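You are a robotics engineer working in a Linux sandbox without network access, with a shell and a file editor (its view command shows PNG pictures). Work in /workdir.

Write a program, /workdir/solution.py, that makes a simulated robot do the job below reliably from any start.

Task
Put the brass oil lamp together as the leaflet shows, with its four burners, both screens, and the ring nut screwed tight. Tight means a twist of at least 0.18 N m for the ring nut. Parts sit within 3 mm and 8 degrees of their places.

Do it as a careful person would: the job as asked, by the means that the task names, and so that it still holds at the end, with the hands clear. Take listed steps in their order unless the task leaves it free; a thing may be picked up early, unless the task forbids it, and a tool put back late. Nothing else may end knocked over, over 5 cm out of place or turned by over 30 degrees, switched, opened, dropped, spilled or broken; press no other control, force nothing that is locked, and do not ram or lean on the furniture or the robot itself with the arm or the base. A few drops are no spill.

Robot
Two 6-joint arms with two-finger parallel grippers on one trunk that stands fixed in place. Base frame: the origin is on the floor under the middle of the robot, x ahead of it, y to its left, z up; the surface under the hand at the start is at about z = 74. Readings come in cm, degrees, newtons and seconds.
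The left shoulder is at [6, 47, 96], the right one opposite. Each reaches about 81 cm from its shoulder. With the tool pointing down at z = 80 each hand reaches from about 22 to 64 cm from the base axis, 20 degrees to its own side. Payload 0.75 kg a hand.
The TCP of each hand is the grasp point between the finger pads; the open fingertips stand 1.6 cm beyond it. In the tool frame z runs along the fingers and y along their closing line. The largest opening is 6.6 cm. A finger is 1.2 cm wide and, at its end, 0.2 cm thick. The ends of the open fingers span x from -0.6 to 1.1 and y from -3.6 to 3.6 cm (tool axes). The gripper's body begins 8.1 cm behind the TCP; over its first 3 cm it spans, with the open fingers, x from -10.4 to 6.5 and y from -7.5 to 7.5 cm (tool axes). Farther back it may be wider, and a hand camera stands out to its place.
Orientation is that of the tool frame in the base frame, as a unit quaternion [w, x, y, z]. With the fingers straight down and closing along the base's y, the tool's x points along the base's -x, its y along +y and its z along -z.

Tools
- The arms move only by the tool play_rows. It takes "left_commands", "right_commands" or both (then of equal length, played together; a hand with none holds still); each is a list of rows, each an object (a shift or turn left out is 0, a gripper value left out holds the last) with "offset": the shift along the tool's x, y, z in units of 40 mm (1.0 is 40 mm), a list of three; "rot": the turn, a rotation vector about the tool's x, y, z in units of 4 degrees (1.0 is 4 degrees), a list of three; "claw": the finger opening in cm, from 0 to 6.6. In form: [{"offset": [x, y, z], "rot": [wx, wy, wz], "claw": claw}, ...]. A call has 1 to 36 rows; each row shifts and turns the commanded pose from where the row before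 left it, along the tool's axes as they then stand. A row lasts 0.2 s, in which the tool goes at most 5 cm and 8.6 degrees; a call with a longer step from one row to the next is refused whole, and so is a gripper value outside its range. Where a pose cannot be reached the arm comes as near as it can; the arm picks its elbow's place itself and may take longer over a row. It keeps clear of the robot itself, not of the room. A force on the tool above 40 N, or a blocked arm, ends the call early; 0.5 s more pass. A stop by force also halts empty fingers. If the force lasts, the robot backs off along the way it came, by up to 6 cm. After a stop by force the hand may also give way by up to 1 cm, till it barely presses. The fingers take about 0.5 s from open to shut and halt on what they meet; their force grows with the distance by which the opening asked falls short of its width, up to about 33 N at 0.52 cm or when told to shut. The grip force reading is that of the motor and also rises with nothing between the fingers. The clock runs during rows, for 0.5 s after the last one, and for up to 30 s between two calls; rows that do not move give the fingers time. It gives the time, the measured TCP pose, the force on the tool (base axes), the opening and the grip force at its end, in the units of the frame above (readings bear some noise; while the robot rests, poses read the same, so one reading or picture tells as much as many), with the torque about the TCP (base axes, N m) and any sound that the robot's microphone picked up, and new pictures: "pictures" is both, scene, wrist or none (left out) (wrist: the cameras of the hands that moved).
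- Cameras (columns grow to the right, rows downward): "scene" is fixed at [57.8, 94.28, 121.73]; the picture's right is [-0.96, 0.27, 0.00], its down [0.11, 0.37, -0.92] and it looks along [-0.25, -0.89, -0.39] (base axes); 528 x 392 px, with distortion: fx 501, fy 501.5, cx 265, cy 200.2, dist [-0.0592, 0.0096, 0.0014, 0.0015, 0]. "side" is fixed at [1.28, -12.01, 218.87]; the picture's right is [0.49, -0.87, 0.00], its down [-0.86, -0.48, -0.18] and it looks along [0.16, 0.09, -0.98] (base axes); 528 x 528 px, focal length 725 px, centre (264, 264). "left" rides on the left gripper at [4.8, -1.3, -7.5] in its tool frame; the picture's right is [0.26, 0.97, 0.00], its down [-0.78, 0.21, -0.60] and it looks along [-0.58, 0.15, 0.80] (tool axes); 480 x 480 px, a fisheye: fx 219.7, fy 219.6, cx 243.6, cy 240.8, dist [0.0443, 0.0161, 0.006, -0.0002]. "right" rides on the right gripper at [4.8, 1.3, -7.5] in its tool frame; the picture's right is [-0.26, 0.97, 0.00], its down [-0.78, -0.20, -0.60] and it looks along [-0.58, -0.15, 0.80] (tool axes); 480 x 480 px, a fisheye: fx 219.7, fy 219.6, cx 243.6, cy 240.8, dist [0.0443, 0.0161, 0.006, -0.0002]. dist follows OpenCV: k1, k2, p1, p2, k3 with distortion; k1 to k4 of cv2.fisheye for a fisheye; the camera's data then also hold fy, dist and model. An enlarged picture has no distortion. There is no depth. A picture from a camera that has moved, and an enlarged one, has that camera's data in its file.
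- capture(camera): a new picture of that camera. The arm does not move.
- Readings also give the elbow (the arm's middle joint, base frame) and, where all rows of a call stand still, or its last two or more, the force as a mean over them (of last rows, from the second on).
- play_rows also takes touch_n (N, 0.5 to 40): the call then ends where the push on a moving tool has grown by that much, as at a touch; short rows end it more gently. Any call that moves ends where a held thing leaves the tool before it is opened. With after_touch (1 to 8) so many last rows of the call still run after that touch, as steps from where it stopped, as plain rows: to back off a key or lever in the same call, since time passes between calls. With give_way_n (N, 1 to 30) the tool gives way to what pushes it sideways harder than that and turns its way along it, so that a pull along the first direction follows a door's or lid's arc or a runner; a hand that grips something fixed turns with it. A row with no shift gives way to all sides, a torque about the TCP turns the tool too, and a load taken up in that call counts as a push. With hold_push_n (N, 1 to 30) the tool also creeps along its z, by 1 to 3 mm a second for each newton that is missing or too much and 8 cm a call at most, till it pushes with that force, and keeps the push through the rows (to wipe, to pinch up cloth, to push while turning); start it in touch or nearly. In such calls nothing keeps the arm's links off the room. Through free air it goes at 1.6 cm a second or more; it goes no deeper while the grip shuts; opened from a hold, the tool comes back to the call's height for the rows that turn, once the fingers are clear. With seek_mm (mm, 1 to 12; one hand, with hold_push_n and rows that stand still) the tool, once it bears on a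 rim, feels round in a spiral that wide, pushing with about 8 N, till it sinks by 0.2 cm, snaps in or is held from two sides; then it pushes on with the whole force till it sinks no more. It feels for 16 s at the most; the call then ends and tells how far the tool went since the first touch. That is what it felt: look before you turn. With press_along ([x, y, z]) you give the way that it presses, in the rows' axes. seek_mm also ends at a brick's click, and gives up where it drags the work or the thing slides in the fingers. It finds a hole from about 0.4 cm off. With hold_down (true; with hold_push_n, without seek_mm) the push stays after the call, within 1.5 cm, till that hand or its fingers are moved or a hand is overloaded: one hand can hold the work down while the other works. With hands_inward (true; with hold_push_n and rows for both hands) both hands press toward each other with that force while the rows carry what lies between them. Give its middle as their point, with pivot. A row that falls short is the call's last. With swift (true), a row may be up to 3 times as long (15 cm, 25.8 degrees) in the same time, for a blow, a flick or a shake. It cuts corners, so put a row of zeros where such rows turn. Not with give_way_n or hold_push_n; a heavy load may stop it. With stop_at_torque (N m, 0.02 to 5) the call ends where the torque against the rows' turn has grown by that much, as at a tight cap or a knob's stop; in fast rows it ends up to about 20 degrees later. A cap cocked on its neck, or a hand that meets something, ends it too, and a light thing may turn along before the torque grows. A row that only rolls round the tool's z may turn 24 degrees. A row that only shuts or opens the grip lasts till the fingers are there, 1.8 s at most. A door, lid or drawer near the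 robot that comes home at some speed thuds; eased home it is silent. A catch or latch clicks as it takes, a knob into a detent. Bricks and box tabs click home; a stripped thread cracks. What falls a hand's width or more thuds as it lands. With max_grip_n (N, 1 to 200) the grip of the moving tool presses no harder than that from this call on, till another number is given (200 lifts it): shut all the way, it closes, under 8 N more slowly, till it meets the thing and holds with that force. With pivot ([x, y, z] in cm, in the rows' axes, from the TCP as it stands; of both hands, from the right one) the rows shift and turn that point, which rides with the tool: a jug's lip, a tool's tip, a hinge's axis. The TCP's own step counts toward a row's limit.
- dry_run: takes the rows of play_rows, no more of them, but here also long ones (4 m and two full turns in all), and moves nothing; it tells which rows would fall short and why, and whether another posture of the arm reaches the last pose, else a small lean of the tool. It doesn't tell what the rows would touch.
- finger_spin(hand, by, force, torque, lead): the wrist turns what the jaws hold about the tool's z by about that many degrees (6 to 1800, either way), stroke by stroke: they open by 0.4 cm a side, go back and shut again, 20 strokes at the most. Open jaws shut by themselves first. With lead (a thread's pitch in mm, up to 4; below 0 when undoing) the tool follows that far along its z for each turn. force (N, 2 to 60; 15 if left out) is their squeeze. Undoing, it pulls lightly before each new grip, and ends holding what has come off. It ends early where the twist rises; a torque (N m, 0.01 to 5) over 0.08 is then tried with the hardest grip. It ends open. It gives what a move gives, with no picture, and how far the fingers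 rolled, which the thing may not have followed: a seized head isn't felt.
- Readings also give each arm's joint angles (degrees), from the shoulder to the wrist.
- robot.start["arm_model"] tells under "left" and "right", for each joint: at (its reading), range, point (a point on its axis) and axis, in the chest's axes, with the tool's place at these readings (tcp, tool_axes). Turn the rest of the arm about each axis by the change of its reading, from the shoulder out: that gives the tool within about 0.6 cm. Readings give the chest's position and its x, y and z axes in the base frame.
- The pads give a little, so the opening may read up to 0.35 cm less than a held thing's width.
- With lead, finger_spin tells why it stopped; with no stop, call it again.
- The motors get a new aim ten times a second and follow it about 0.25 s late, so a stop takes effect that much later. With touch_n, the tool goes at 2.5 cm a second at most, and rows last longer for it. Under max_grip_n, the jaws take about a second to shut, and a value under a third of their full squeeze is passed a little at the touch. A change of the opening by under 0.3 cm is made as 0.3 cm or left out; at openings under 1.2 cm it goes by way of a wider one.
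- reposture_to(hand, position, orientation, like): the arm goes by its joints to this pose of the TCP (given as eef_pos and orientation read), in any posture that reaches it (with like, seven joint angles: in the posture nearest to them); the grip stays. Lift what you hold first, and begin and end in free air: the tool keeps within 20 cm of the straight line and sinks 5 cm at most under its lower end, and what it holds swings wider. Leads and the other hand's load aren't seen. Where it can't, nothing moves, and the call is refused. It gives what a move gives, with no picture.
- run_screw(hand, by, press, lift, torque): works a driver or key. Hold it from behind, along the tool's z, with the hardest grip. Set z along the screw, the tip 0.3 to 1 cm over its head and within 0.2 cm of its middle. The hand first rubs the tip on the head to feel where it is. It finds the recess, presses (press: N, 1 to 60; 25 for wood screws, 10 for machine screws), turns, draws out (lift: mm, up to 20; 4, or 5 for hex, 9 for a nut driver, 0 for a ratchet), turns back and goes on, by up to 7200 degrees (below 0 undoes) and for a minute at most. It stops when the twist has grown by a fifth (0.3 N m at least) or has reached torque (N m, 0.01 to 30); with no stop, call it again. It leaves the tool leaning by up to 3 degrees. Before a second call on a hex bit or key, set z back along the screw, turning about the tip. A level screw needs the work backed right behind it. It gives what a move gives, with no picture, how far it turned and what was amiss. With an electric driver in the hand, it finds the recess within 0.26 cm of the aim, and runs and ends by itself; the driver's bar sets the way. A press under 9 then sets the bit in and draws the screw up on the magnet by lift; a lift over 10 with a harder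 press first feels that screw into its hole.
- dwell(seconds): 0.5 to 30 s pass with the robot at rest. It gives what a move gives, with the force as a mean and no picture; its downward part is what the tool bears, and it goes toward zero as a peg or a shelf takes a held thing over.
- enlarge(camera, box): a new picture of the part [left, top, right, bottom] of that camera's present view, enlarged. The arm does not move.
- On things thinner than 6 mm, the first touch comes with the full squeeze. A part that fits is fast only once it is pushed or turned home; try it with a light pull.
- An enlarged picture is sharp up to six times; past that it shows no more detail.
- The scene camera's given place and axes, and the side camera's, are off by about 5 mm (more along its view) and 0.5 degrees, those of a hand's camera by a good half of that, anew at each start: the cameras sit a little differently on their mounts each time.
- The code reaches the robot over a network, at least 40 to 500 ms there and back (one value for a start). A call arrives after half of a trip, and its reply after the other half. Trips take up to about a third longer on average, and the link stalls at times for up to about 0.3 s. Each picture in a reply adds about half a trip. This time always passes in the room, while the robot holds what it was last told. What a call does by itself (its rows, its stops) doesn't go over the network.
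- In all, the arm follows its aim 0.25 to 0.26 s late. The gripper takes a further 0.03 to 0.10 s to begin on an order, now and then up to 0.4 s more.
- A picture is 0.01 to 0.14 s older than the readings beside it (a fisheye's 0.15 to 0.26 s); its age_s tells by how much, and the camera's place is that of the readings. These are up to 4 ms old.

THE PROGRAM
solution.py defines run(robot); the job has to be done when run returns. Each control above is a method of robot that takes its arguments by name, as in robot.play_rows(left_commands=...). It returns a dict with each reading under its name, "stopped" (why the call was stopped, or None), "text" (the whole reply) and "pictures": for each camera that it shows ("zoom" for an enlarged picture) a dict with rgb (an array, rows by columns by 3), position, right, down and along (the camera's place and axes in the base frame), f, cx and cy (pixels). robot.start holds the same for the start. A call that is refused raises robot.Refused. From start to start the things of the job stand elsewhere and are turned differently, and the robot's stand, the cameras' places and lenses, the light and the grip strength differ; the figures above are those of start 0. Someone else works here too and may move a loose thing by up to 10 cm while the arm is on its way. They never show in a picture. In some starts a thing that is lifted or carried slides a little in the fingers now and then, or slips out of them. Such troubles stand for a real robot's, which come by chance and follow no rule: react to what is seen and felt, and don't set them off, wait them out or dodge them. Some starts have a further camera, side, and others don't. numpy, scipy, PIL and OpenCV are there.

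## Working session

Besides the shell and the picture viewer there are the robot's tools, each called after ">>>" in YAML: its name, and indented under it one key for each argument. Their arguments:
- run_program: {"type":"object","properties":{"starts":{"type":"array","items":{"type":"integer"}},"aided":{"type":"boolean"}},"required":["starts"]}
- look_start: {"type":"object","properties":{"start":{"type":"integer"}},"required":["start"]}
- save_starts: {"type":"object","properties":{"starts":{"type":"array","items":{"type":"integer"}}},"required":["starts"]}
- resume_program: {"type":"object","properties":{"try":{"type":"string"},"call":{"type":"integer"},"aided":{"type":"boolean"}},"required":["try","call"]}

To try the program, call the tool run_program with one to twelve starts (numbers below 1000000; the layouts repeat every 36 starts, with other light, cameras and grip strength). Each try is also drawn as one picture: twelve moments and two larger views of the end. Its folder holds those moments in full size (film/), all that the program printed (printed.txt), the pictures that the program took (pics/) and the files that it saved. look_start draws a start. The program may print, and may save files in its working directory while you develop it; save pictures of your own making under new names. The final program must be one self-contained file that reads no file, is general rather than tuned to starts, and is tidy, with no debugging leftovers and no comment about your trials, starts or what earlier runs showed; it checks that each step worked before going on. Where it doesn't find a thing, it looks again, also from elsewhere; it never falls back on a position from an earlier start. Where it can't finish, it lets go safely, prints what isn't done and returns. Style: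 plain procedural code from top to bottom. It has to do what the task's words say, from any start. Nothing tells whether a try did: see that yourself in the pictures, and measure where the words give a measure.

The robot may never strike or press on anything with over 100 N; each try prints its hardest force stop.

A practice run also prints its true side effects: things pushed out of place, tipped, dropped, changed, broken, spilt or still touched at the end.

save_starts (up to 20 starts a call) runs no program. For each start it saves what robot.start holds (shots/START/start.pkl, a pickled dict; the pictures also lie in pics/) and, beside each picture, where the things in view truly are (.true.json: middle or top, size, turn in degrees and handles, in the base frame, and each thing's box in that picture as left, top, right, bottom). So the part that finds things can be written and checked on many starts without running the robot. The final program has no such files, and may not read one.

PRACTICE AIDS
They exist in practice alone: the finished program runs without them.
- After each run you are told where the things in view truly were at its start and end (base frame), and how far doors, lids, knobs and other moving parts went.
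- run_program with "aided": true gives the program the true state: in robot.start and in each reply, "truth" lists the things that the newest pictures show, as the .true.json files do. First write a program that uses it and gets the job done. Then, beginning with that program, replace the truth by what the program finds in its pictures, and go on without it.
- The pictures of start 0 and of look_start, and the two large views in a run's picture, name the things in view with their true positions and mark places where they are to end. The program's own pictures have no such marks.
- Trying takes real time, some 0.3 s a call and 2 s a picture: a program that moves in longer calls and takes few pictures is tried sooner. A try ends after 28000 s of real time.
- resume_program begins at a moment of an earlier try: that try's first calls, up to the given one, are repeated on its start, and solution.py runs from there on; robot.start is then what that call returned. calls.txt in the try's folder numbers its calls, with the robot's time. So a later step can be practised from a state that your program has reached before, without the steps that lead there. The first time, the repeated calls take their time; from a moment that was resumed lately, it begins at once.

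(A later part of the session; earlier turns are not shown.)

```bash
cd /workdir/src; cat a_*.py b_*.py
```

```text
"""Puts the brass oil lamp together with two arms and their hand cameras.

Lengths are in cm and angles in radians unless degrees are named. Poses are 4 x 4 matrices.
One Kalman filter holds the arms' joint offsets, the camera mounts and the pose of every part;
it is fed by fitting the parts' outlines to the edges in enlarged pictures.
"""
import cv2
import numpy as np
from scipy.spatial.transform import Rotation

TABLE = 74.0
HANDS = ("left", "right")
OTHER = {"left": "right", "right": "left"}
OPEN = 6.6


class Trouble(Exception):
    """A step did not work out."""


# ---------------------------------------------------------------- poses

def rot_x(a):
    return np.array([[1, 0, 0], [0, np.cos(a), -np.sin(a)], [0, np.sin(a), np.cos(a)]])


def rot_y(a):
    return np.array([[np.cos(a), 0, np.sin(a)], [0, 1, 0], [-np.sin(a), 0, np.cos(a)]])


def rot_z(a):
    return np.array([[np.cos(a), -np.sin(a), 0], [np.sin(a), np.cos(a), 0], [0, 0, 1]])


def rotation(vector):
    return cv2.Rodrigues(np.array(vector, float))[0]


def rotation_vector(matrix):
    return Rotation.from_matrix(matrix).as_rotvec()


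def frame(position=(0, 0, 0), axes=np.eye(3)):
    pose = np.eye(4)
    pose[:3, :3], pose[:3, 3] = axes, position
    return pose


def inverse(pose):
    return frame(-pose[:3, :3].T @ pose[:3, 3], pose[:3, :3].T)


def apply(pose, points):
    return np.asarray(points) @ pose[:3, :3].T + pose[:3, 3]


def nudged(pose, twist):
    """The pose shifted by twist[:3] and turned about its own origin by twist[3:]."""
    return frame(pose[:3, 3] + twist[:3], rotation(twist[3:]) @ pose[:3, :3])


def difference(to, start):
    return np.r_[to[:3, 3] - start[:3, 3], rotation_vector(to[:3, :3] @ start[:3, :3].T)]


def raised(pose, height):
    return frame(pose[:3, 3] + (0, 0, height), pose[:3, :3])


def turned(degrees):
    return frame(axes=rot_z(np.radians(degrees)))


def pointing(azimuth, tilt):
    """Tool axes that lean by tilt degrees from straight down toward the azimuth, the jaws level."""
    return rot_z(np.radians(azimuth)) @ rot_y(np.pi - np.radians(tilt))


def heading(vector):
    return np.degrees(np.arctan2(vector[1], vector[0]))


def angle_between(a, b):
    return np.degrees(np.arccos(np.clip(unit(a) @ unit(b), -1, 1)))


def unit(vectors):
    return vectors / (np.linalg.norm(vectors, axis=-1, keepdims=True) + 1e-12)


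def length(vector):
    return float(np.linalg.norm(vector))


# ---------------------------------------------------------------- arms

SHOULDER = {"left": np.array([6.0, 47, 96]), "right": np.array([6.0, -47, 96])}
UPPER_ARM, FOREARM, WRIST_TO_TCP, ELBOW_BEND = 30.59, 30.0, 19.97, np.radians(11.31)
LOWEST = np.radians([-150, -100, 20, -150, 12, -171])
HIGHEST = np.radians([150, 69.3, 170, 150, 123, 171])


def arm_frames(hand, q):
    """The frames of the six joints, and last that of the tool."""
    waist = rot_z(q[0])
    elbow = SHOULDER[hand] + waist @ rot_y(q[1] + ELBOW_BEND)[:, 2] * UPPER_ARM
    forearm = waist @ rot_y(q[1] + q[2])
    wrist = elbow + forearm[:, 2] * FOREARM
    rolled = forearm @ rot_z(q[3])
    tool = rolled @ rot_y(q[4]) @ rot_z(q[5])
    points = np.array([SHOULDER[hand], SHOULDER[hand], elbow, elbow, wrist, wrist])
    axes = np.array([waist[:, 2], waist[:, 1], waist[:, 1], forearm[:, 2], rolled[:, 1], tool[:, 2]])
    return points, axes, frame(wrist + tool[:, 2] * WRIST_TO_TCP, tool)


def forward(hand, q):
    return arm_frames(hand, q)[2]


def solve_joints(hand, tool):
    """Joint angles for a tool pose, or None if the wrist is too far away."""
    wrist = tool[:3, 3] - tool[:3, 2] * WRIST_TO_TCP - SHOULDER[hand]
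    reach = length(wrist)
    if not 5 < reach < UPPER_ARM + FOREARM:
        return None
    waist = np.arctan2(wrist[1], wrist[0])
    at_shoulder = np.arccos((UPPER_ARM ** 2 + reach ** 2 - FOREARM ** 2) / (2 * UPPER_ARM * reach))
    at_elbow = np.arccos((UPPER_ARM ** 2 + FOREARM ** 2 - reach ** 2) / (2 * UPPER_ARM * FOREARM))
    shoulder = np.arctan2(np.hypot(wrist[0], wrist[1]), wrist[2]) - at_shoulder - ELBOW_BEND
    elbow = np.pi - at_elbow + ELBOW_BEND
    rest = (rot_z(waist) @ rot_y(shoulder + elbow)).T @ tool[:3, :3]
    return np.array([waist, shoulder, elbow, np.arctan2(rest[1, 2], rest[0, 2]),
                     np.arccos(np.clip(rest[2, 2], -1, 1)), np.arctan2(rest[2, 1], -rest[2, 0])])


# ---------------------------------------------------------------- shapes

def lathe(profile, sides=32, at=(0, 0, 0)):
    angles = np.arange(sides) * 2 * np.pi / sides
    return np.array([np.c_[r * np.cos(angles), r * np.sin(angles), np.full(sides, z)] for r, z in profile]) + at


def bored(profile, sides=32):
    """A turned part with the hole for the lamp's rod."""
    return lathe([(0.44, 1), (0.44, 0), *profile, (0.44, profile[-1][1]), (0.44, 1)], sides)


def prism(sections):
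    """Rectangles (x0, x1, y0, y1) stacked at heights z."""
    return np.array([[(x1, y1, z), (x0, y1, z), (x0, y0, z), (x1, y0, z)] for x0, x1, y0, y1, z in sections], float)


def block(x0, x1, y0, y1, z0, z1):
    x, y = (x0 + x1) / 2, (y0 + y1) / 2
    return prism([(x, x, y, y, z0), (x0, x1, y0, y1, z0), (x0, x1, y0, y1, z1), (x, x, y, y, z1)])


def beam(sections):
    """A bar along x with sections (x, half width, bottom, top)."""
    return np.array([[(x, w, low), (x, w, high), (x, -w, high), (x, -w, low)] for x, w, low, high in sections], float)


def copies(solids, count):
    return [solid @ rot_z(2 * np.pi * k / count).T for k in range(count) for solid in solids]


def mesh(*solids):
    """Quads, edges and surface points of solids that are given as stacked rings."""
    vertices, faces, edges, beside = [], [], [], []
    for rings in solids:
        count, n = rings.shape[:2]
        first_vertex, first_face = len(vertices), len(faces)
        closed = np.allclose(rings[0], rings[-1])
        vertices += list(rings.reshape(-1, 3))
        for i in range(count - 1):
            for j in range(n):
                a, b, face = first_vertex + i * n + j, first_vertex + i * n + (j + 1) % n, first_face + i * n + j
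                faces.append((a, b, b + n, a + n))
                edges.append((a, a + n))
                beside.append((face, first_face + i * n + (j - 1) % n))
                if i or closed:
                    edges.append((a, b))
                    beside.append((face, first_face + (i - 1) % (count - 1) * n + j))
    vertices, faces, edges, beside = map(np.array, (vertices, faces, edges, beside))
    quads = vertices[faces]
    areas = np.cross(quads[:, 2] - quads[:, 0], quads[:, 3] - quads[:, 1]) / 2
    normals, sizes = unit(areas), np.cumsum(np.linalg.norm(areas, axis=1))
    chosen = quads[np.searchsorted(sizes, np.linspace(0, sizes[-1], 402)[1:-1])]
    s, t = (np.arange(400)[:, None] * k % 1 for k in (0.755, 0.570))
    cloud = (chosen[:, 0] * (1 - s) + chosen[:, 1] * s) * (1 - t) + (chosen[:, 3] * (1 - s) + chosen[:, 2] * s) * t
    middle = (vertices.max(0) + vertices.min(0)) / 2
    return {"vertices": vertices, "faces": faces, "edges": edges, "beside": beside, "normals": normals,
            "centres": quads.mean(1), "sharp": (normals[beside[:, 0]] * normals[beside[:, 1]]).sum(1) < 0.7,
            "cloud": cloud, "middle": middle, "radius": np.linalg.norm(vertices - middle, axis=1).max()}


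ROD_TOP, SOCKET_RADIUS, SLOT_RADIUS = 21.1, 6.2, 7.5
SCREEN_HALF = [(0.8, 1.65), (2.0, 2.2), (2.8, 4.0), (2.7, 6.0), (1.4, 6.95)]
SCREEN_RIM = np.array(SCREEN_HALF + [(0, 7.3)] + [(-x, z) for x, z in SCREEN_HALF[::-1]])
SHAPES = {
    "foot": mesh(lathe([(0, 0), (6.2, 0), (6.2, 0.55), (1.6, 1.75), (1.6, 2.55), (0.39, 2.55)], 48),
                 lathe([(0.39, 2.55), (0.39, 8), (0.39, 14), (0.39, 20.65), (0.19, ROD_TOP), (0, ROD_TOP)], 16)),
    "stem": mesh(bored([(1.5, 0), (1.5, 0.39), (1.05, 0.75), (1.58, 1.29), (1.79, 1.84), (1.65, 2.6),
                        (0.83, 3.84), (1.39, 4.2), (1.39, 4.5)])),
    "dish": mesh(bored([(5.95, 0), (7.59, 0.9), (7.59, 1.1), (5.9, 0.3), (1.4, 0.3), (1.4, 0.4), (1.2, 0.6),
                        (1.2, 2.2), (1.4, 2.4)], 48)),
    "font": mesh(bored([(1.6, 0), (2.79, 0.66), (3.3, 2.05), (2.88, 2.92), (2.2, 3.3), (2.2, 4.2)]),
                 *copies([lathe([(0, 1.78), (0.95, 1.78), (0.95, 3.1), (0.5, 3.1), (0.5, 2), (0, 2)], 20,
                                (SOCKET_RADIUS, 0, 0)),
                          beam([(2.4, 0.95, 0.77, 2.68), (5.45, 0.7, 1.61, 2.81)])], 4)),
    "lid": mesh(bored([(2.4, 0), (2.4, 0.8), (2.2, 1.14), (1.56, 1.56), (0.8, 1.75), (0.5, 1.8)])),
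    "bracket": mesh(bored([(1.2, 0), (1.2, 1.5)]),
                    *copies([prism([(-a, a, -b, b, z) for a, b, z in [(0, 0, 0), (0.58, 1.18, 0), (0.58, 1.18, 1.41),
                                    (0.26, 0.86, 1.41), (0.26, 0.86, 0.3), (0, 0, 0.3)]]) + (SLOT_RADIUS, 0, 0),
                             beam([(1.1, 0.45, 0.05, 0.98), (6.92, 0.45, 0.05, 0.98)])], 2)),
    "spacer": mesh(bored([(1.1, 0), (1.1, 0.29), (0.9, 0.58), (1.39, 0.9), (1.39, 1.8), (0.9, 2.12),
                          (1.1, 2.41), (1.1, 2.7)])),
    "nut": mesh(lathe([(0, 1), (0.38, 1), (0.38, 0.2), (0.59, 0), (1.2, 0), (1.2, 1.5), (0.58, 2.08), (0, 2.08)], 12),
                lathe([(1.77 + 0.345 * np.cos(a), 0.345 * np.sin(a)) for a in np.linspace(0, 2 * np.pi, 13)], 28)
                @ rot_x(np.pi / 2).T + (0, 0, 3.9)),
    "burner": mesh(lathe([(0, 0), (0.29, 0), (0.46, 0.2), (0.46, 1.1), (0.8, 1.1), (0.8, 2.2), (0.45, 2.5),
                          (0.26, 2.5), (0.26, 3.08), (0.18, 3.2), (0, 3.2)], 24)),
    "screen": mesh(np.array([np.insert((SCREEN_RIM - (0, 4.5)) * k + (0, 4.5), 1, y, axis=1)
                             for y, k in [(0.15, 0), (0.15, 1), (-0.15, 1), (-0.15, 0)]]),
                   block(-0.8, 0.8, -0.19, 0.19, 0, 2.2),
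                   lathe([(0, -0.2), (0.8, -0.2), (0.8, 0.2), (0, 0.2)], 16) @ rot_x(np.pi / 2).T + (0, 0, 4.6)),
    "holder": mesh(block(-5.75, 5.75, -9.25, 9.25, 0, 1.7)),
    "leaflet": mesh(prism([(x, x + 0.3, -21, 21, z) for x, z in [(0, 0), (6, 8.8), (12, 17.6), (18, 26.5)]])),
}
ROUND = ("foot", "stem", "dish", "lid", "spacer", "burner")
SYMMETRY = {"font": 90, "bracket": 180, "nut": 180, "screen": 180}   # degrees after which the others look the same
COLOURS = {"lid": "copper", "screen": "screen", "holder": "wood", "leaflet": "paper", "fingers": "dark"}
SECOND_COLOURS = {"burner": "wick", "lid": "wood"}   # colours that a part also has, or seems to have at a grazing angle

# A finger as sections (x0, x1, inner face, outer face, z) in the tool frame, and the rest of the hand as boxes.
FINGER = [(-2.4, 2.2, 0.8, 2.9, -8.1), (-2.7, 3.1, 0.75, 2.9, -6.1), (-2.5, 3.0, 0.68, 2.9, -5.3),
          (-2.13, 2.0, 0.56, 2.67, -4.0), (-0.11, 0.89, -0.01, 0.17, 1.6), (0.39, 0.39, 0.08, 0.08, 1.6)]
HAND_BOXES = [(-2.2, 2.2, -7.5, 7.5, -11, -8.1), (2, 6.5, -2.5, 2.5, -10, -7.3), (-10.2, -2, -2.4, 2.4, -11, -9.3),
              (-11.5, -2, -2.4, 2.4, -15, -11), (-3.8, 3.3, -3.3, 3.3, -23, -8.5)]


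def fingers(width, sections):
    one = prism([(x0, x1, width / 2 + y0, width / 2 + y1, z) for x0, x1, y0, y1, z in sections])
    return [one, (one * (1, -1, 1))[:, ::-1]]


def kind(name):
    return name.split()[0]


def upright(pose):
    return pose[2, 2] > 0.9


def bottom(part, pose):
    return apply(pose, SHAPES[part]["vertices"])[:, 2].min()


# ---------------------------------------------------------------- what is known, and how well

NODES = {}   # name -> parent, pose in the parent's frame, and the six places it has in COVARIANCE
ARMS = {}    # hand -> readings, joint offsets and the pose last commanded
COVARIANCE = np.zeros((6 * 30, 6 * 30))


def spread(x, y, z, about_x, about_y, about_z):
    return np.r_[x, y, z, np.radians([about_x, about_y, about_z])]


STRAY = spread(0.12, 0.12, 0.12, 0.2, 0.2, 0.2)    # what joint offsets leave unexplained of a tool's pose
SLIDE = spread(0.03, 0.005, 0.03, 0.1, 0.7, 0.1)   # how a part may shift between the pads from one look to the next


def pose_of(name):
    if name is None:
        return np.eye(4)
    node = NODES[name]
    if kind(name) == "joints":
        arm = ARMS[name.split()[1]]
        return forward(name.split()[1], arm["joints"] + arm["offsets"])
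    return pose_of(node["parent"]) @ node["pose"]


def put(name, parent, pose, deviation):
    """Believe a thing to be at a pose in the room, tied to a parent, with deviations in the parent's axes."""
    used = {node["index"].start for other, node in NODES.items() if other != name}
    first = next(i for i in range(0, len(COVARIANCE), 6) if i not in used)
    index = slice(first, first + 6)
    NODES[name] = {"parent": parent, "pose": inverse(pose_of(parent)) @ pose, "index": index}
    COVARIANCE[index, :] = COVARIANCE[:, index] = 0
    loosen(name, deviation)


def loosen(name, deviation):
    index = NODES[name]["index"]
    COVARIANCE[index, index] += np.diag(np.square(deviation))


def sensitivity(name, point):
    """How the filter's unknowns shift and turn a point that rides with the node."""
    matrix = np.zeros((6, len(COVARIANCE)))
    while name is not None:
        node = NODES[name]
        if kind(name) == "joints":
            arm = ARMS[name.split()[1]]
            points, axes, _ = arm_frames(name.split()[1], arm["joints"] + arm["offsets"])
            matrix[:, node["index"]] = np.c_[np.cross(axes, point - points), axes].T
        else:
            axes = pose_of(node["parent"])[:3, :3]
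            lever = np.cross(axes.T, point - pose_of(name)[:3, 3]).T
            matrix[:, node["index"]] = np.block([[axes, lever], [np.zeros((3, 3)), axes]])
        name = node["parent"]
    return matrix


def believe(fit):
    """Take a fit into the filter."""
    cross = COVARIANCE @ fit["sensitivity"].T
    gain = np.linalg.inv(np.eye(6) + fit["information"] @ fit["sensitivity"] @ cross)
    change = cross @ gain @ fit["pull"]
    COVARIANCE[:] -= cross @ gain @ fit["information"] @ cross.T
    COVARIANCE[:] = (COVARIANCE + COVARIANCE.T) / 2
    for name, node in NODES.items():
        if kind(name) == "joints":
            ARMS[name.split()[1]]["offsets"] += change[node["index"]]
        else:
            node["pose"] = nudged(node["pose"], change[node["index"]])


def read_tool(reply, hand):
    w, x, y, z = reply[hand + "_orientation"]
    return frame(reply[hand + "_eef_pos"], Rotation.from_quat([x, y, z, w]).as_matrix())


def note(reply):
    """Take over the readings. The farther an arm has moved, the less its last stray still holds."""
    for hand, arm in ARMS.items():
        joints = solve_joints(hand, read_tool(reply, hand))
        moved = np.abs(joints - arm["joints"]) @ (1, 1, 1, 0.4, 0.4, 0.2)
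        kept = np.exp(-moved / 1.5 - min(10 * moved, 0.04))
        node = NODES[hand]
        node["pose"] = nudged(np.eye(4), kept * difference(node["pose"], np.eye(4)))
        COVARIANCE[node["index"], :] *= kept
        COVARIANCE[:, node["index"]] *= kept
        loosen(hand, STRAY * np.sqrt(1 - kept ** 2))
        arm.update(joints=joints, width=reply[hand + "_gripper_width"], angles=list(reply[hand + "_joint angles"]))
    return reply


def camera_pose(picture):
    left, _, right = np.linalg.svd(np.c_[picture["right"], picture["down"], picture["along"]])
    return frame(picture["position"], left @ right)


def begin(robot):
    NODES.clear()
    ARMS.clear()
    for hand in HANDS:
        tool, picture = read_tool(robot.start, hand), robot.start["pictures"][hand]
        ARMS[hand] = {"joints": solve_joints(hand, tool), "offsets": np.zeros(6), "command": tool, "lens": picture,
                      "sense": np.zeros(6), "lag": np.zeros((2, 6)), "adrift": True}
        put("joints " + hand, None, np.eye(4), np.radians([1.2, 1.2, 1.2, 2.5, 2.5, 3]))
        put(hand, "joints " + hand, tool, STRAY)
        put("camera " + hand, hand, camera_pose(picture), spread(0.3, 0.3, 0.3, 0.3, 0.3, 0.3))
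    note(robot.start)


def things():
    return [name for name in NODES if kind(name) in SHAPES]


def held(hand):
    return next((name for name in things() if NODES[name]["parent"] == hand), None)


def on_lamp(name):
    return name in NODES and NODES[name]["parent"] in ("foot", "font", "bracket")


def cloud_of(name, pose=None):
    return apply(pose_of(name) if pose is None else pose, SHAPES[kind(name)]["cloud"])
```

```bash
cd /workdir/src; cat c_*.py
```

```text
# ---------------------------------------------------------------- pictures

def fisheye_radius(picture, angle):
    return angle * np.polyval([*picture["dist"][::-1], 1], angle ** 2)


def pixels(picture, points):
    """Where points given in the camera's frame show in the picture."""
    x, y, z = np.atleast_2d(points).T
    if picture.get("model") == "fisheye":
        radius = np.hypot(x, y) + 1e-12
        scale = fisheye_radius(picture, np.arctan2(radius, z)) / radius
    else:
        scale = 1 / np.maximum(z, 1e-2)
    return np.c_[picture["cx"] - 0.5 + picture["f"] * x * scale,
                 picture["cy"] - 0.5 + picture.get("fy", picture["f"]) * y * scale]


def rays(picture, places):
    """The directions, in the camera's frame, that places in the picture look along."""
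    flat = (np.atleast_2d(places) + 0.5 - (picture["cx"], picture["cy"])) / picture["f"]
    if picture.get("model") != "fisheye":
        return unit(np.c_[flat, np.ones(len(flat))])
    angles = np.linspace(0, 1.5, 300)
    angle = np.interp(np.linalg.norm(flat, axis=1), fisheye_radius(picture, angles), angles)
    return np.c_[unit(flat) * np.sin(angle)[:, None], np.cos(angle)]


def inside(picture, places, border=3):
    return ((places > border) & (places < np.array(picture["rgb"].shape[1::-1]) - 1 - border)).all(1)


def step(value, softness):
    return 0.5 + 0.5 * np.tanh(value / softness / 2)


def prepared(picture, hand):
    """The picture with a soft mask for each material."""
    smooth = cv2.GaussianBlur(picture["rgb"].astype(np.float32), (0, 0), 0.8)
    red, green, blue = np.moveaxis(smooth, 2, 0)
    yellow, ruddy = np.log(((red + green) / 2 + 4) / (blue + 4)), np.log((red + 4) / (green + 4))
    brass = step(yellow - 1.7 * ruddy - 0.36, 0.04) * step(ruddy + 0.04, 0.02) * step(yellow - 0.45, 0.04)
    shine = step(red - 238, 5) * step(green - 205, 8)
    leaf = step(-ruddy - 0.08, 0.02) * step(yellow - 0.05, 0.03)
    return {**picture, "hand": hand, "smooth": smooth, "brass": np.maximum(brass, shine), "green": leaf,
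            "screen": np.maximum(leaf, brass), "wick": step(0.24 - yellow, 0.03) * step(green - 70, 6),
            "copper": step(ruddy - 0.47, 0.03) * (1 - brass), "wood": step(ruddy - 0.29, 0.02) * (1 - brass),
            "paper": step(blue - 105, 8) * step(yellow - 0.02, 0.02) * step(0.3 - yellow, 0.02),
            "dark": step(0.62 - yellow - green / 180, 0.04) * step(72 - green, 6) * (1 - leaf),
            "table": step(yellow - 0.24, 0.03) * step(ruddy - 0.05, 0.02) * step(0.3 - ruddy, 0.02) * (1 - brass)}


def wide_picture(robot, hand):
    return prepared(robot.capture(camera=hand)["pictures"][hand], hand)


def close_picture(robot, hand, points, margin):
    """An enlarged picture of points in the room and the margin round them, or None if they are out of view."""
    lens, seen = ARMS[hand]["lens"], apply(inverse(pose_of("camera " + hand)), np.atleast_2d(points))
    seen = seen[unit(seen)[:, 2] > 0.55]
    if not len(seen):
        return None
    places = pixels(lens, seen)
    low, high = places.min(0), places.max(0)
    half = int(np.clip((high - low).max() / 2 + margin * lens["f"] / length(seen.mean(0)), 40, 170))
    u, v = np.clip((low + high) / 2, half, np.array(lens["rgb"].shape[1::-1]) - half).astype(int).tolist()
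    reply = robot.enlarge(camera=hand, box=[u - half, v - half, u + half, v + half])
    return prepared(reply["pictures"]["zoom"], hand)


# ---------------------------------------------------------------- fitting shapes to pictures

def facing(shape, eye):
    return ((eye - shape["centres"]) * shape["normals"]).sum(1) > 0


def covered(shape, pose, points, gap=0.12):
    """Which points, in the camera's frame, lie more than a gap behind the shape at that pose."""
    result = np.zeros(len(points), bool)
    directions, middle = unit(points), apply(pose, shape["middle"])
    near = np.nonzero(np.linalg.norm(np.cross(directions, middle), axis=1) < shape["radius"])[0]
    if not len(near):
        return result
    front = facing(shape, inverse(pose)[:3, 3])
    quads, normals = apply(pose, shape["vertices"])[shape["faces"][front]], shape["normals"][front] @ pose[:3, :3].T
    sides = np.cross(np.roll(quads, -1, 1), quads).reshape(-1, 3).astype(np.float32)
    face, ray = np.nonzero((sides @ directions[near].T.astype(np.float32) >= -1e-6).reshape(-1, 4, len(near)).all(1))
    ray = near[ray]
    depth = (normals[face] * quads[face, 0]).sum(1) / np.minimum((normals[face] * directions[ray]).sum(1), -1e-9)
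    result[ray[(depth > 0) & (depth < np.linalg.norm(points[ray], axis=1) - gap)]] = True
    return result


def in_view(picture, without=()):
    """Shape, pose in the camera's frame and colour of all that may hide something from a picture's camera."""
    view, hand = inverse(pose_of("camera " + picture["hand"])), picture["hand"]
    bodies = [(SHAPES[kind(name)], view @ pose_of(name), COLOURS.get(kind(name), "brass"))
              for name in things() if name not in without and name != "leaflet"]
    other = fingers(ARMS[OTHER[hand]]["width"], FINGER) + [block(*box) for box in HAND_BOXES]
    return bodies + [(mesh(*fingers(ARMS[hand]["width"], FINGER)), view @ pose_of(hand), "dark"),
                     (mesh(*other), view @ pose_of(OTHER[hand]), "dark")]


def outline(picture, shape, pose, colour, bodies):
    """Points on the shape's visible edges, the way each edge faces, and whether it stands out from the rest."""
    front = facing(shape, inverse(pose)[:3, 3])[shape["beside"]]
    rim = front[:, 0] != front[:, 1]
    chosen = np.nonzero(rim | (front[:, 0] & shape["sharp"]))[0]
    ends = apply(pose, shape["vertices"])[shape["edges"][chosen]]
    spans = np.linalg.norm(np.cross(unit(ends[:, 0]), unit(ends[:, 1])), axis=1) * picture["f"]
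    marks = np.r_[0, np.cumsum(spans)]
    along = np.arange(1, marks[-1], 3.0)
    edge = np.searchsorted(marks, along) - 1
    points = ends[edge, 0] + (ends[edge, 1] - ends[edge, 0]) * ((along - marks[edge]) / spans[edge])[:, None]
    kept = np.nonzero(inside(picture, pixels(picture, points)))[0]
    kept = kept[::1 + len(kept) // 500]
    edge, points = edge[kept], points[kept]
    outward = unit(np.cross(points, ends[edge, 1] - ends[edge, 0]))
    faces = shape["normals"][shape["beside"][chosen[edge]]].sum(1) @ pose[:3, :3].T
    outward *= np.sign((outward * faces).sum(1))[:, None]
    aside = outward * np.linalg.norm(points, axis=1, keepdims=True) * 4 / picture["f"]
    hidden = covered(shape, pose, points)
    alone = rim[chosen[edge]] & ~covered(shape, pose, points + aside, -99)
    for body, place, material in bodies:
        hidden |= covered(body, place, np.r_[points + aside, points - aside], 0.05).reshape(2, -1).any(0)
        if material == colour:
            alone &= ~covered(body, place, points + aside, -99)
    normals = unit(pixels(picture, points + aside / 100) - pixels(picture, points))
    return apply(inverse(pose), points[~hidden]), normals[~hidden], alone[~hidden]


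def sample(picture, layer, places):
    return cv2.remap(picture[layer], places.astype(np.float32), None, cv2.INTER_LINEAR, borderMode=cv2.BORDER_REPLICATE)


def contrast(change):
    red, green, blue = np.moveaxis(change, -1, 0)
    return np.sqrt((red + green + blue) ** 2 / 9 + 3 * ((red + green) / 2 - blue) ** 2 + 3 * (red - green) ** 2)


def suiting(alone, within, beyond):
    """How well a part's colour on the two sides of an edge suits an edge of that part."""
    return np.where(alone, (0.15 + 0.85 * within) * (1 - 0.7 * beyond), 0.5 * (0.15 + 0.85 * np.maximum(within, beyond)))


def nearest_edges(picture, places, normals, alone, colour, blur):
    """How far along each normal the picture's edge lies, and how much that can be trusted."""
    reach = int(3 * blur + 3)
    steps = np.arange(-reach - 3, reach + 4)
    colours, mask = (sample(picture, layer, places[:, None] + normals[:, None] * steps[:, None])
                     for layer in ("smooth", colour))
    slope = contrast(colours[:, 4:-2] - colours[:, 2:-4])
    before, here, after = slope[:, :-2], slope[:, 1:-1], slope[:, 2:]
    offsets = steps[4:-4] + np.clip(0.5 * (before - after) / np.minimum(before - 2 * here + after, -1e-6), -0.5, 0.5)
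    weights = (suiting(alone[:, None], mask[:, 1:-7], mask[:, 7:-1]) * (here >= before) * (here > after)
               * here ** 2 / (here ** 2 + 144) * np.exp(-0.5 * (offsets / blur) ** 2))
    total = weights.sum(1)
    return (weights * offsets).sum(1) / (total + 1e-9), total / (total + 0.15)


def shift_by_edges(picture, places, normals, alone, colour, doubt):
    """The shift in pixels, within a doubt given as a covariance, that lays an outline best on the picture's edges."""
    shifts = np.mgrid[-75:76:3, -75:76:3].reshape(2, -1).T
    misfits = ((shifts @ np.linalg.inv(doubt + 4 * np.eye(2))) * shifts).sum(1)
    shifts, misfits = shifts[misfits < 22], misfits[misfits < 22]
    places, normals, alone = (values[::1 + len(places) // 120] for values in (places, normals, alone))
    spots = places + shifts[:, None]
    slope = contrast(sample(picture, "smooth", spots + 2 * normals) - sample(picture, "smooth", spots - 2 * normals))
    scores = suiting(alone, sample(picture, colour, spots - 3.5 * normals), sample(picture, colour, spots + 3.5 * normals))
    rarity = 1 / (((normals @ normals.T) ** 8).mean(1) + 0.15)   # a few edges across the others tell much
    scores = np.average(scores * slope ** 2 / (slope ** 2 + 400), axis=1, weights=rarity)
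    return shifts[np.argmax(np.log(scores + 0.02) - 0.04 * misfits)]


def silhouette(picture, shape, pose, shrink=1):
    canvas = np.zeros(np.array(picture["rgb"].shape[:2]) // shrink, np.uint8)
    vertices = apply(pose, shape["vertices"])
    faces = shape["faces"][facing(shape, inverse(pose)[:3, 3])]
    places = np.clip((pixels(picture, vertices) + 0.5) / shrink - 0.5, -2000, 2000)
    for quad in np.round(places * 8).astype(np.int32)[faces[(vertices[faces, 2] > 0.3).all(1)]]:
        cv2.fillConvexPoly(canvas, quad, 1, shift=3)
    return canvas


def evidence(picture, colour, bodies, depth):
    """A small map: 1 for the colour, -1 for other colours, 0 where something known explains or hides it."""
    size = tuple(np.array(picture["rgb"].shape[1::-1]) // 3)
    result = cv2.resize(2 * picture[colour] - 1, size, interpolation=cv2.INTER_AREA)
    for shape, pose, material in bodies:
        if material == colour or material != "wood" and length(apply(pose, shape["middle"])) < depth + 5:
            result[silhouette(picture, shape, pose, 3) > 0] = 0
    return result


def shift_by_colour(picture, signs, shape, pose, reach):
    """The shift in pixels, up to reach, that lays the shape best on a map of evidence, and how well it lies."""
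    body = silhouette(picture, shape, pose, 3).astype(np.float32)
    ring = cv2.dilate(body, np.ones((5, 5), np.uint8)) - body
    if body.sum() < 4 or ring.sum() < 4:
        return np.zeros(2), 0.0
    reach = int(reach / 3) + 1
    scores = cv2.matchTemplate(np.pad(signs, reach), body / body.sum() - ring / ring.sum(), cv2.TM_CCORR) / 2
    v, u = np.unravel_index(scores.argmax(), scores.shape)
    return 3.0 * (np.array([u, v]) - reach), float(scores.max())


def relation(name, hand):
    """How the filter's unknowns shift and turn a thing as a hand's camera sees it."""
    origin, axes = pose_of(name)[:3, 3], pose_of("camera " + hand)[:3, :3]
    return np.kron(np.eye(2), axes.T) @ (sensitivity(name, origin) - sensitivity("camera " + hand, origin))


def model_error(points, origin):
    """The covariance of what a fit gets wrong however sharp the picture: shapes and edges are not exact."""
    centre = points.mean(0)
    error = np.diag(np.square([0.012 + 0.0006 * length(centre)] * 3 + [0.002 + 0.012 / length(points.std(0))] * 3))
    error[:3, :3] += 0.004 ** 2 * np.outer(centre, centre)
    lever = np.eye(6)
    lever[:3, 3:] = np.cross(np.eye(3), origin - centre).T
    return lever @ error @ lever.T


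def flow(picture, points, origin):
    """How the places of points in the picture move as their thing shifts, and turns about its origin."""
    places = pixels(picture, points)
    shifts = np.stack([pixels(picture, points + e) - places for e in np.eye(3) * 1e-3], 2) * 1e3
    return np.concatenate([shifts, np.cross((points - origin)[:, None], shifts)], 2)


def rough_doubt(slopes, prior):
    return np.sqrt(np.percentile(((slopes @ prior) * slopes).sum(1), 85))


def fit(picture, name):
    """Fit a part's or the own fingers' outline to a picture, from what the filter believes. None if too little shows."""
    if name in HANDS:
        shape, colour, bodies = mesh(*fingers(ARMS[name]["width"], FINGER)), "dark", []
    else:
        shape, colour, bodies = SHAPES[kind(name)], COLOURS.get(kind(name), "brass"), in_view(picture, [name, *LOST])
    if kind(name) in SECOND_COLOURS:
        picture = {**picture, colour: np.maximum(picture[colour], picture[SECOND_COLOURS[kind(name)]])}
    start, matrix = inverse(pose_of("camera " + picture["hand"])) @ pose_of(name), relation(name, picture["hand"])
    prior, twist, blur = matrix @ COVARIANCE @ matrix.T, np.zeros(6), None
    laden = name == "foot" and on_lamp("stem")   # then the bare rod tells where it stands, but hardly how high
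    height = laden * np.outer(np.r_[start[:3, 2], 0, 0, 0], np.r_[start[:3, 2], 0, 0, 0])
    for round_ in range(14):
        pose = nudged(start, twist)
        if round_ in (0, 1, 4, 8, 12):
            local, normals, alone = outline(picture, shape, pose, colour, bodies)
            if name in HANDS:
                local, normals, alone = (values[alone & (local[:, 2] > -2.5)] for values in (local, normals, alone))
            if len(local) < 15:
                return None
        points = apply(pose, local)
        places, motion = pixels(picture, points), flow(picture, points, pose[:3, 3])
        if kind(name) in ROUND:
            motion[..., 3:] -= (motion[..., 3:] @ start[:3, 2])[..., None] * start[:3, 2]
        slopes = (motion * normals[..., None]).sum(1)
        error = model_error(points, pose[:3, 3]) + 0.3 ** 2 * height
        if blur is None:
            doubt, parent, common = rough_doubt(slopes, prior), NODES[name]["parent"], motion.mean(0)
            if doubt > (25 if parent in HANDS else 5 if parent is None and not laden else np.inf):
                signs = evidence(picture, colour, bodies, length(points.mean(0)))
                shift = shift_by_colour(picture, signs, shape, pose, min(3.5 * doubt, 180))[0]
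            else:
                shift = shift_by_edges(picture, places, normals, alone, colour, common @ (prior + error) @ common.T)
                doubt = rough_doubt(slopes - normals @ common, prior)
            offsets, trust, blur = normals @ shift, np.ones(len(places)), np.clip(doubt, 3.5, 10)
        else:
            offsets, trust = nearest_edges(picture, places, normals, alone, colour, blur)
            blur = max(1.5, blur * 0.82)
        noise = (0.7 * blur / 1.5) ** 2 + (0.012 * picture["f"] / points[:, 2]) ** 2
        weights = trust / noise * min(0.2, 25 / len(places))
        swell = 0.3 + 0.015 * picture["f"] / points[:, 2]   # the whole outline may lie that much farther out
        weighed = slopes * weights[:, None]
        weighed -= np.outer(weights * swell, swell @ weighed) / (1 + weights @ swell ** 2)
        information, pull = weighed.T @ slopes, weighed.T @ (offsets + slopes @ twist)
        push = np.linalg.solve(np.eye(6) + information @ (prior + error), pull)
        twist = (prior + error) @ push
    damping = np.linalg.inv(np.eye(6) + information @ (error + 2 ** 2 * height))
    return {"sensitivity": matrix, "information": damping @ information, "pull": damping @ pull, "places": places,
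            "edges": float(np.average(trust, weights=0.3 + alone)), "surprise": float(np.sqrt(max(push @ twist, 0))),
            "filled": float(sample(picture, colour, (places - 3 * normals)[None]).mean())}


def sound(result, surprise=4.5):
    return (result is not None and result["surprise"] < surprise and result["filled"] > 0.55
            and result["edges"] > min(0.52, 0.38 + 0.07 * result["surprise"]))


def unsettle(name, eye, scale):
    """Doubt a scale more all that lies between a hand's camera and a thing."""
    loosen(eye, scale * STRAY)
    while name is not None and name not in HANDS:
        parent = NODES[name]["parent"]
        turn = 1.5 * (kind(name) in SYMMETRY)
        loosen(name, scale * (4 * SLIDE if parent in HANDS else spread(0.15, 0.15, 0, 0, 0, turn) if parent is None
                              else spread(0.02, 0.02, 0.08, 1, 1, turn)))
        name = parent
    if name in HANDS and name != eye:
        loosen(name, scale * STRAY)


def observe(picture, name, surprise=4.5, leeway=()):
    """Refine a thing's pose from a picture; a clear fit may take more doubt, by the scales of the leeway.

    True if the thing is there, False if it plainly isn't, None if the picture doesn't tell.
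    """
    first = result = None if picture is None else fit(picture, name)
    if not sound(result, surprise):
        if result is None or len(result["places"]) < 40:
            return None
        before = COVARIANCE.copy()
        for scale in leeway:
            unsettle(name, picture["hand"], scale)
            result = fit(picture, name)
            if sound(result, 3.5) and result["edges"] > 0.58 and result["filled"] > 0.7 and len(result["places"]) >= 40:
                break
        else:
            COVARIANCE[:] = before
            return False if first["filled"] < 0.5 or first["edges"] < 0.3 else None
    believe(result)
    return True


def largest_doubt(matrix):
    return float(np.sqrt(np.linalg.eigvalsh(matrix @ COVARIANCE @ matrix.T)[-1]))


def look(robot, hand, name, surprise=4.5, leeway=()):
    margin = 0.6 + 2.5 * largest_doubt(relation(name, hand)[:3]) + 0.25 * max(leeway, default=0)
    return observe(close_picture(robot, hand, cloud_of(name), margin), name, surprise, leeway)


def showing(hand, name):
    """The share of a thing that a hand's camera has in clear view."""
    picture = {"hand": hand}
    points = apply(inverse(pose_of("camera " + hand)) @ pose_of(name), SHAPES[kind(name)]["cloud"][::8])
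    clear = unit(points)[:, 2] > 0.6
    for shape, pose, _ in in_view(picture, [name, *LOST]):
        clear &= ~covered(shape, pose, points)
    return clear.mean()
```

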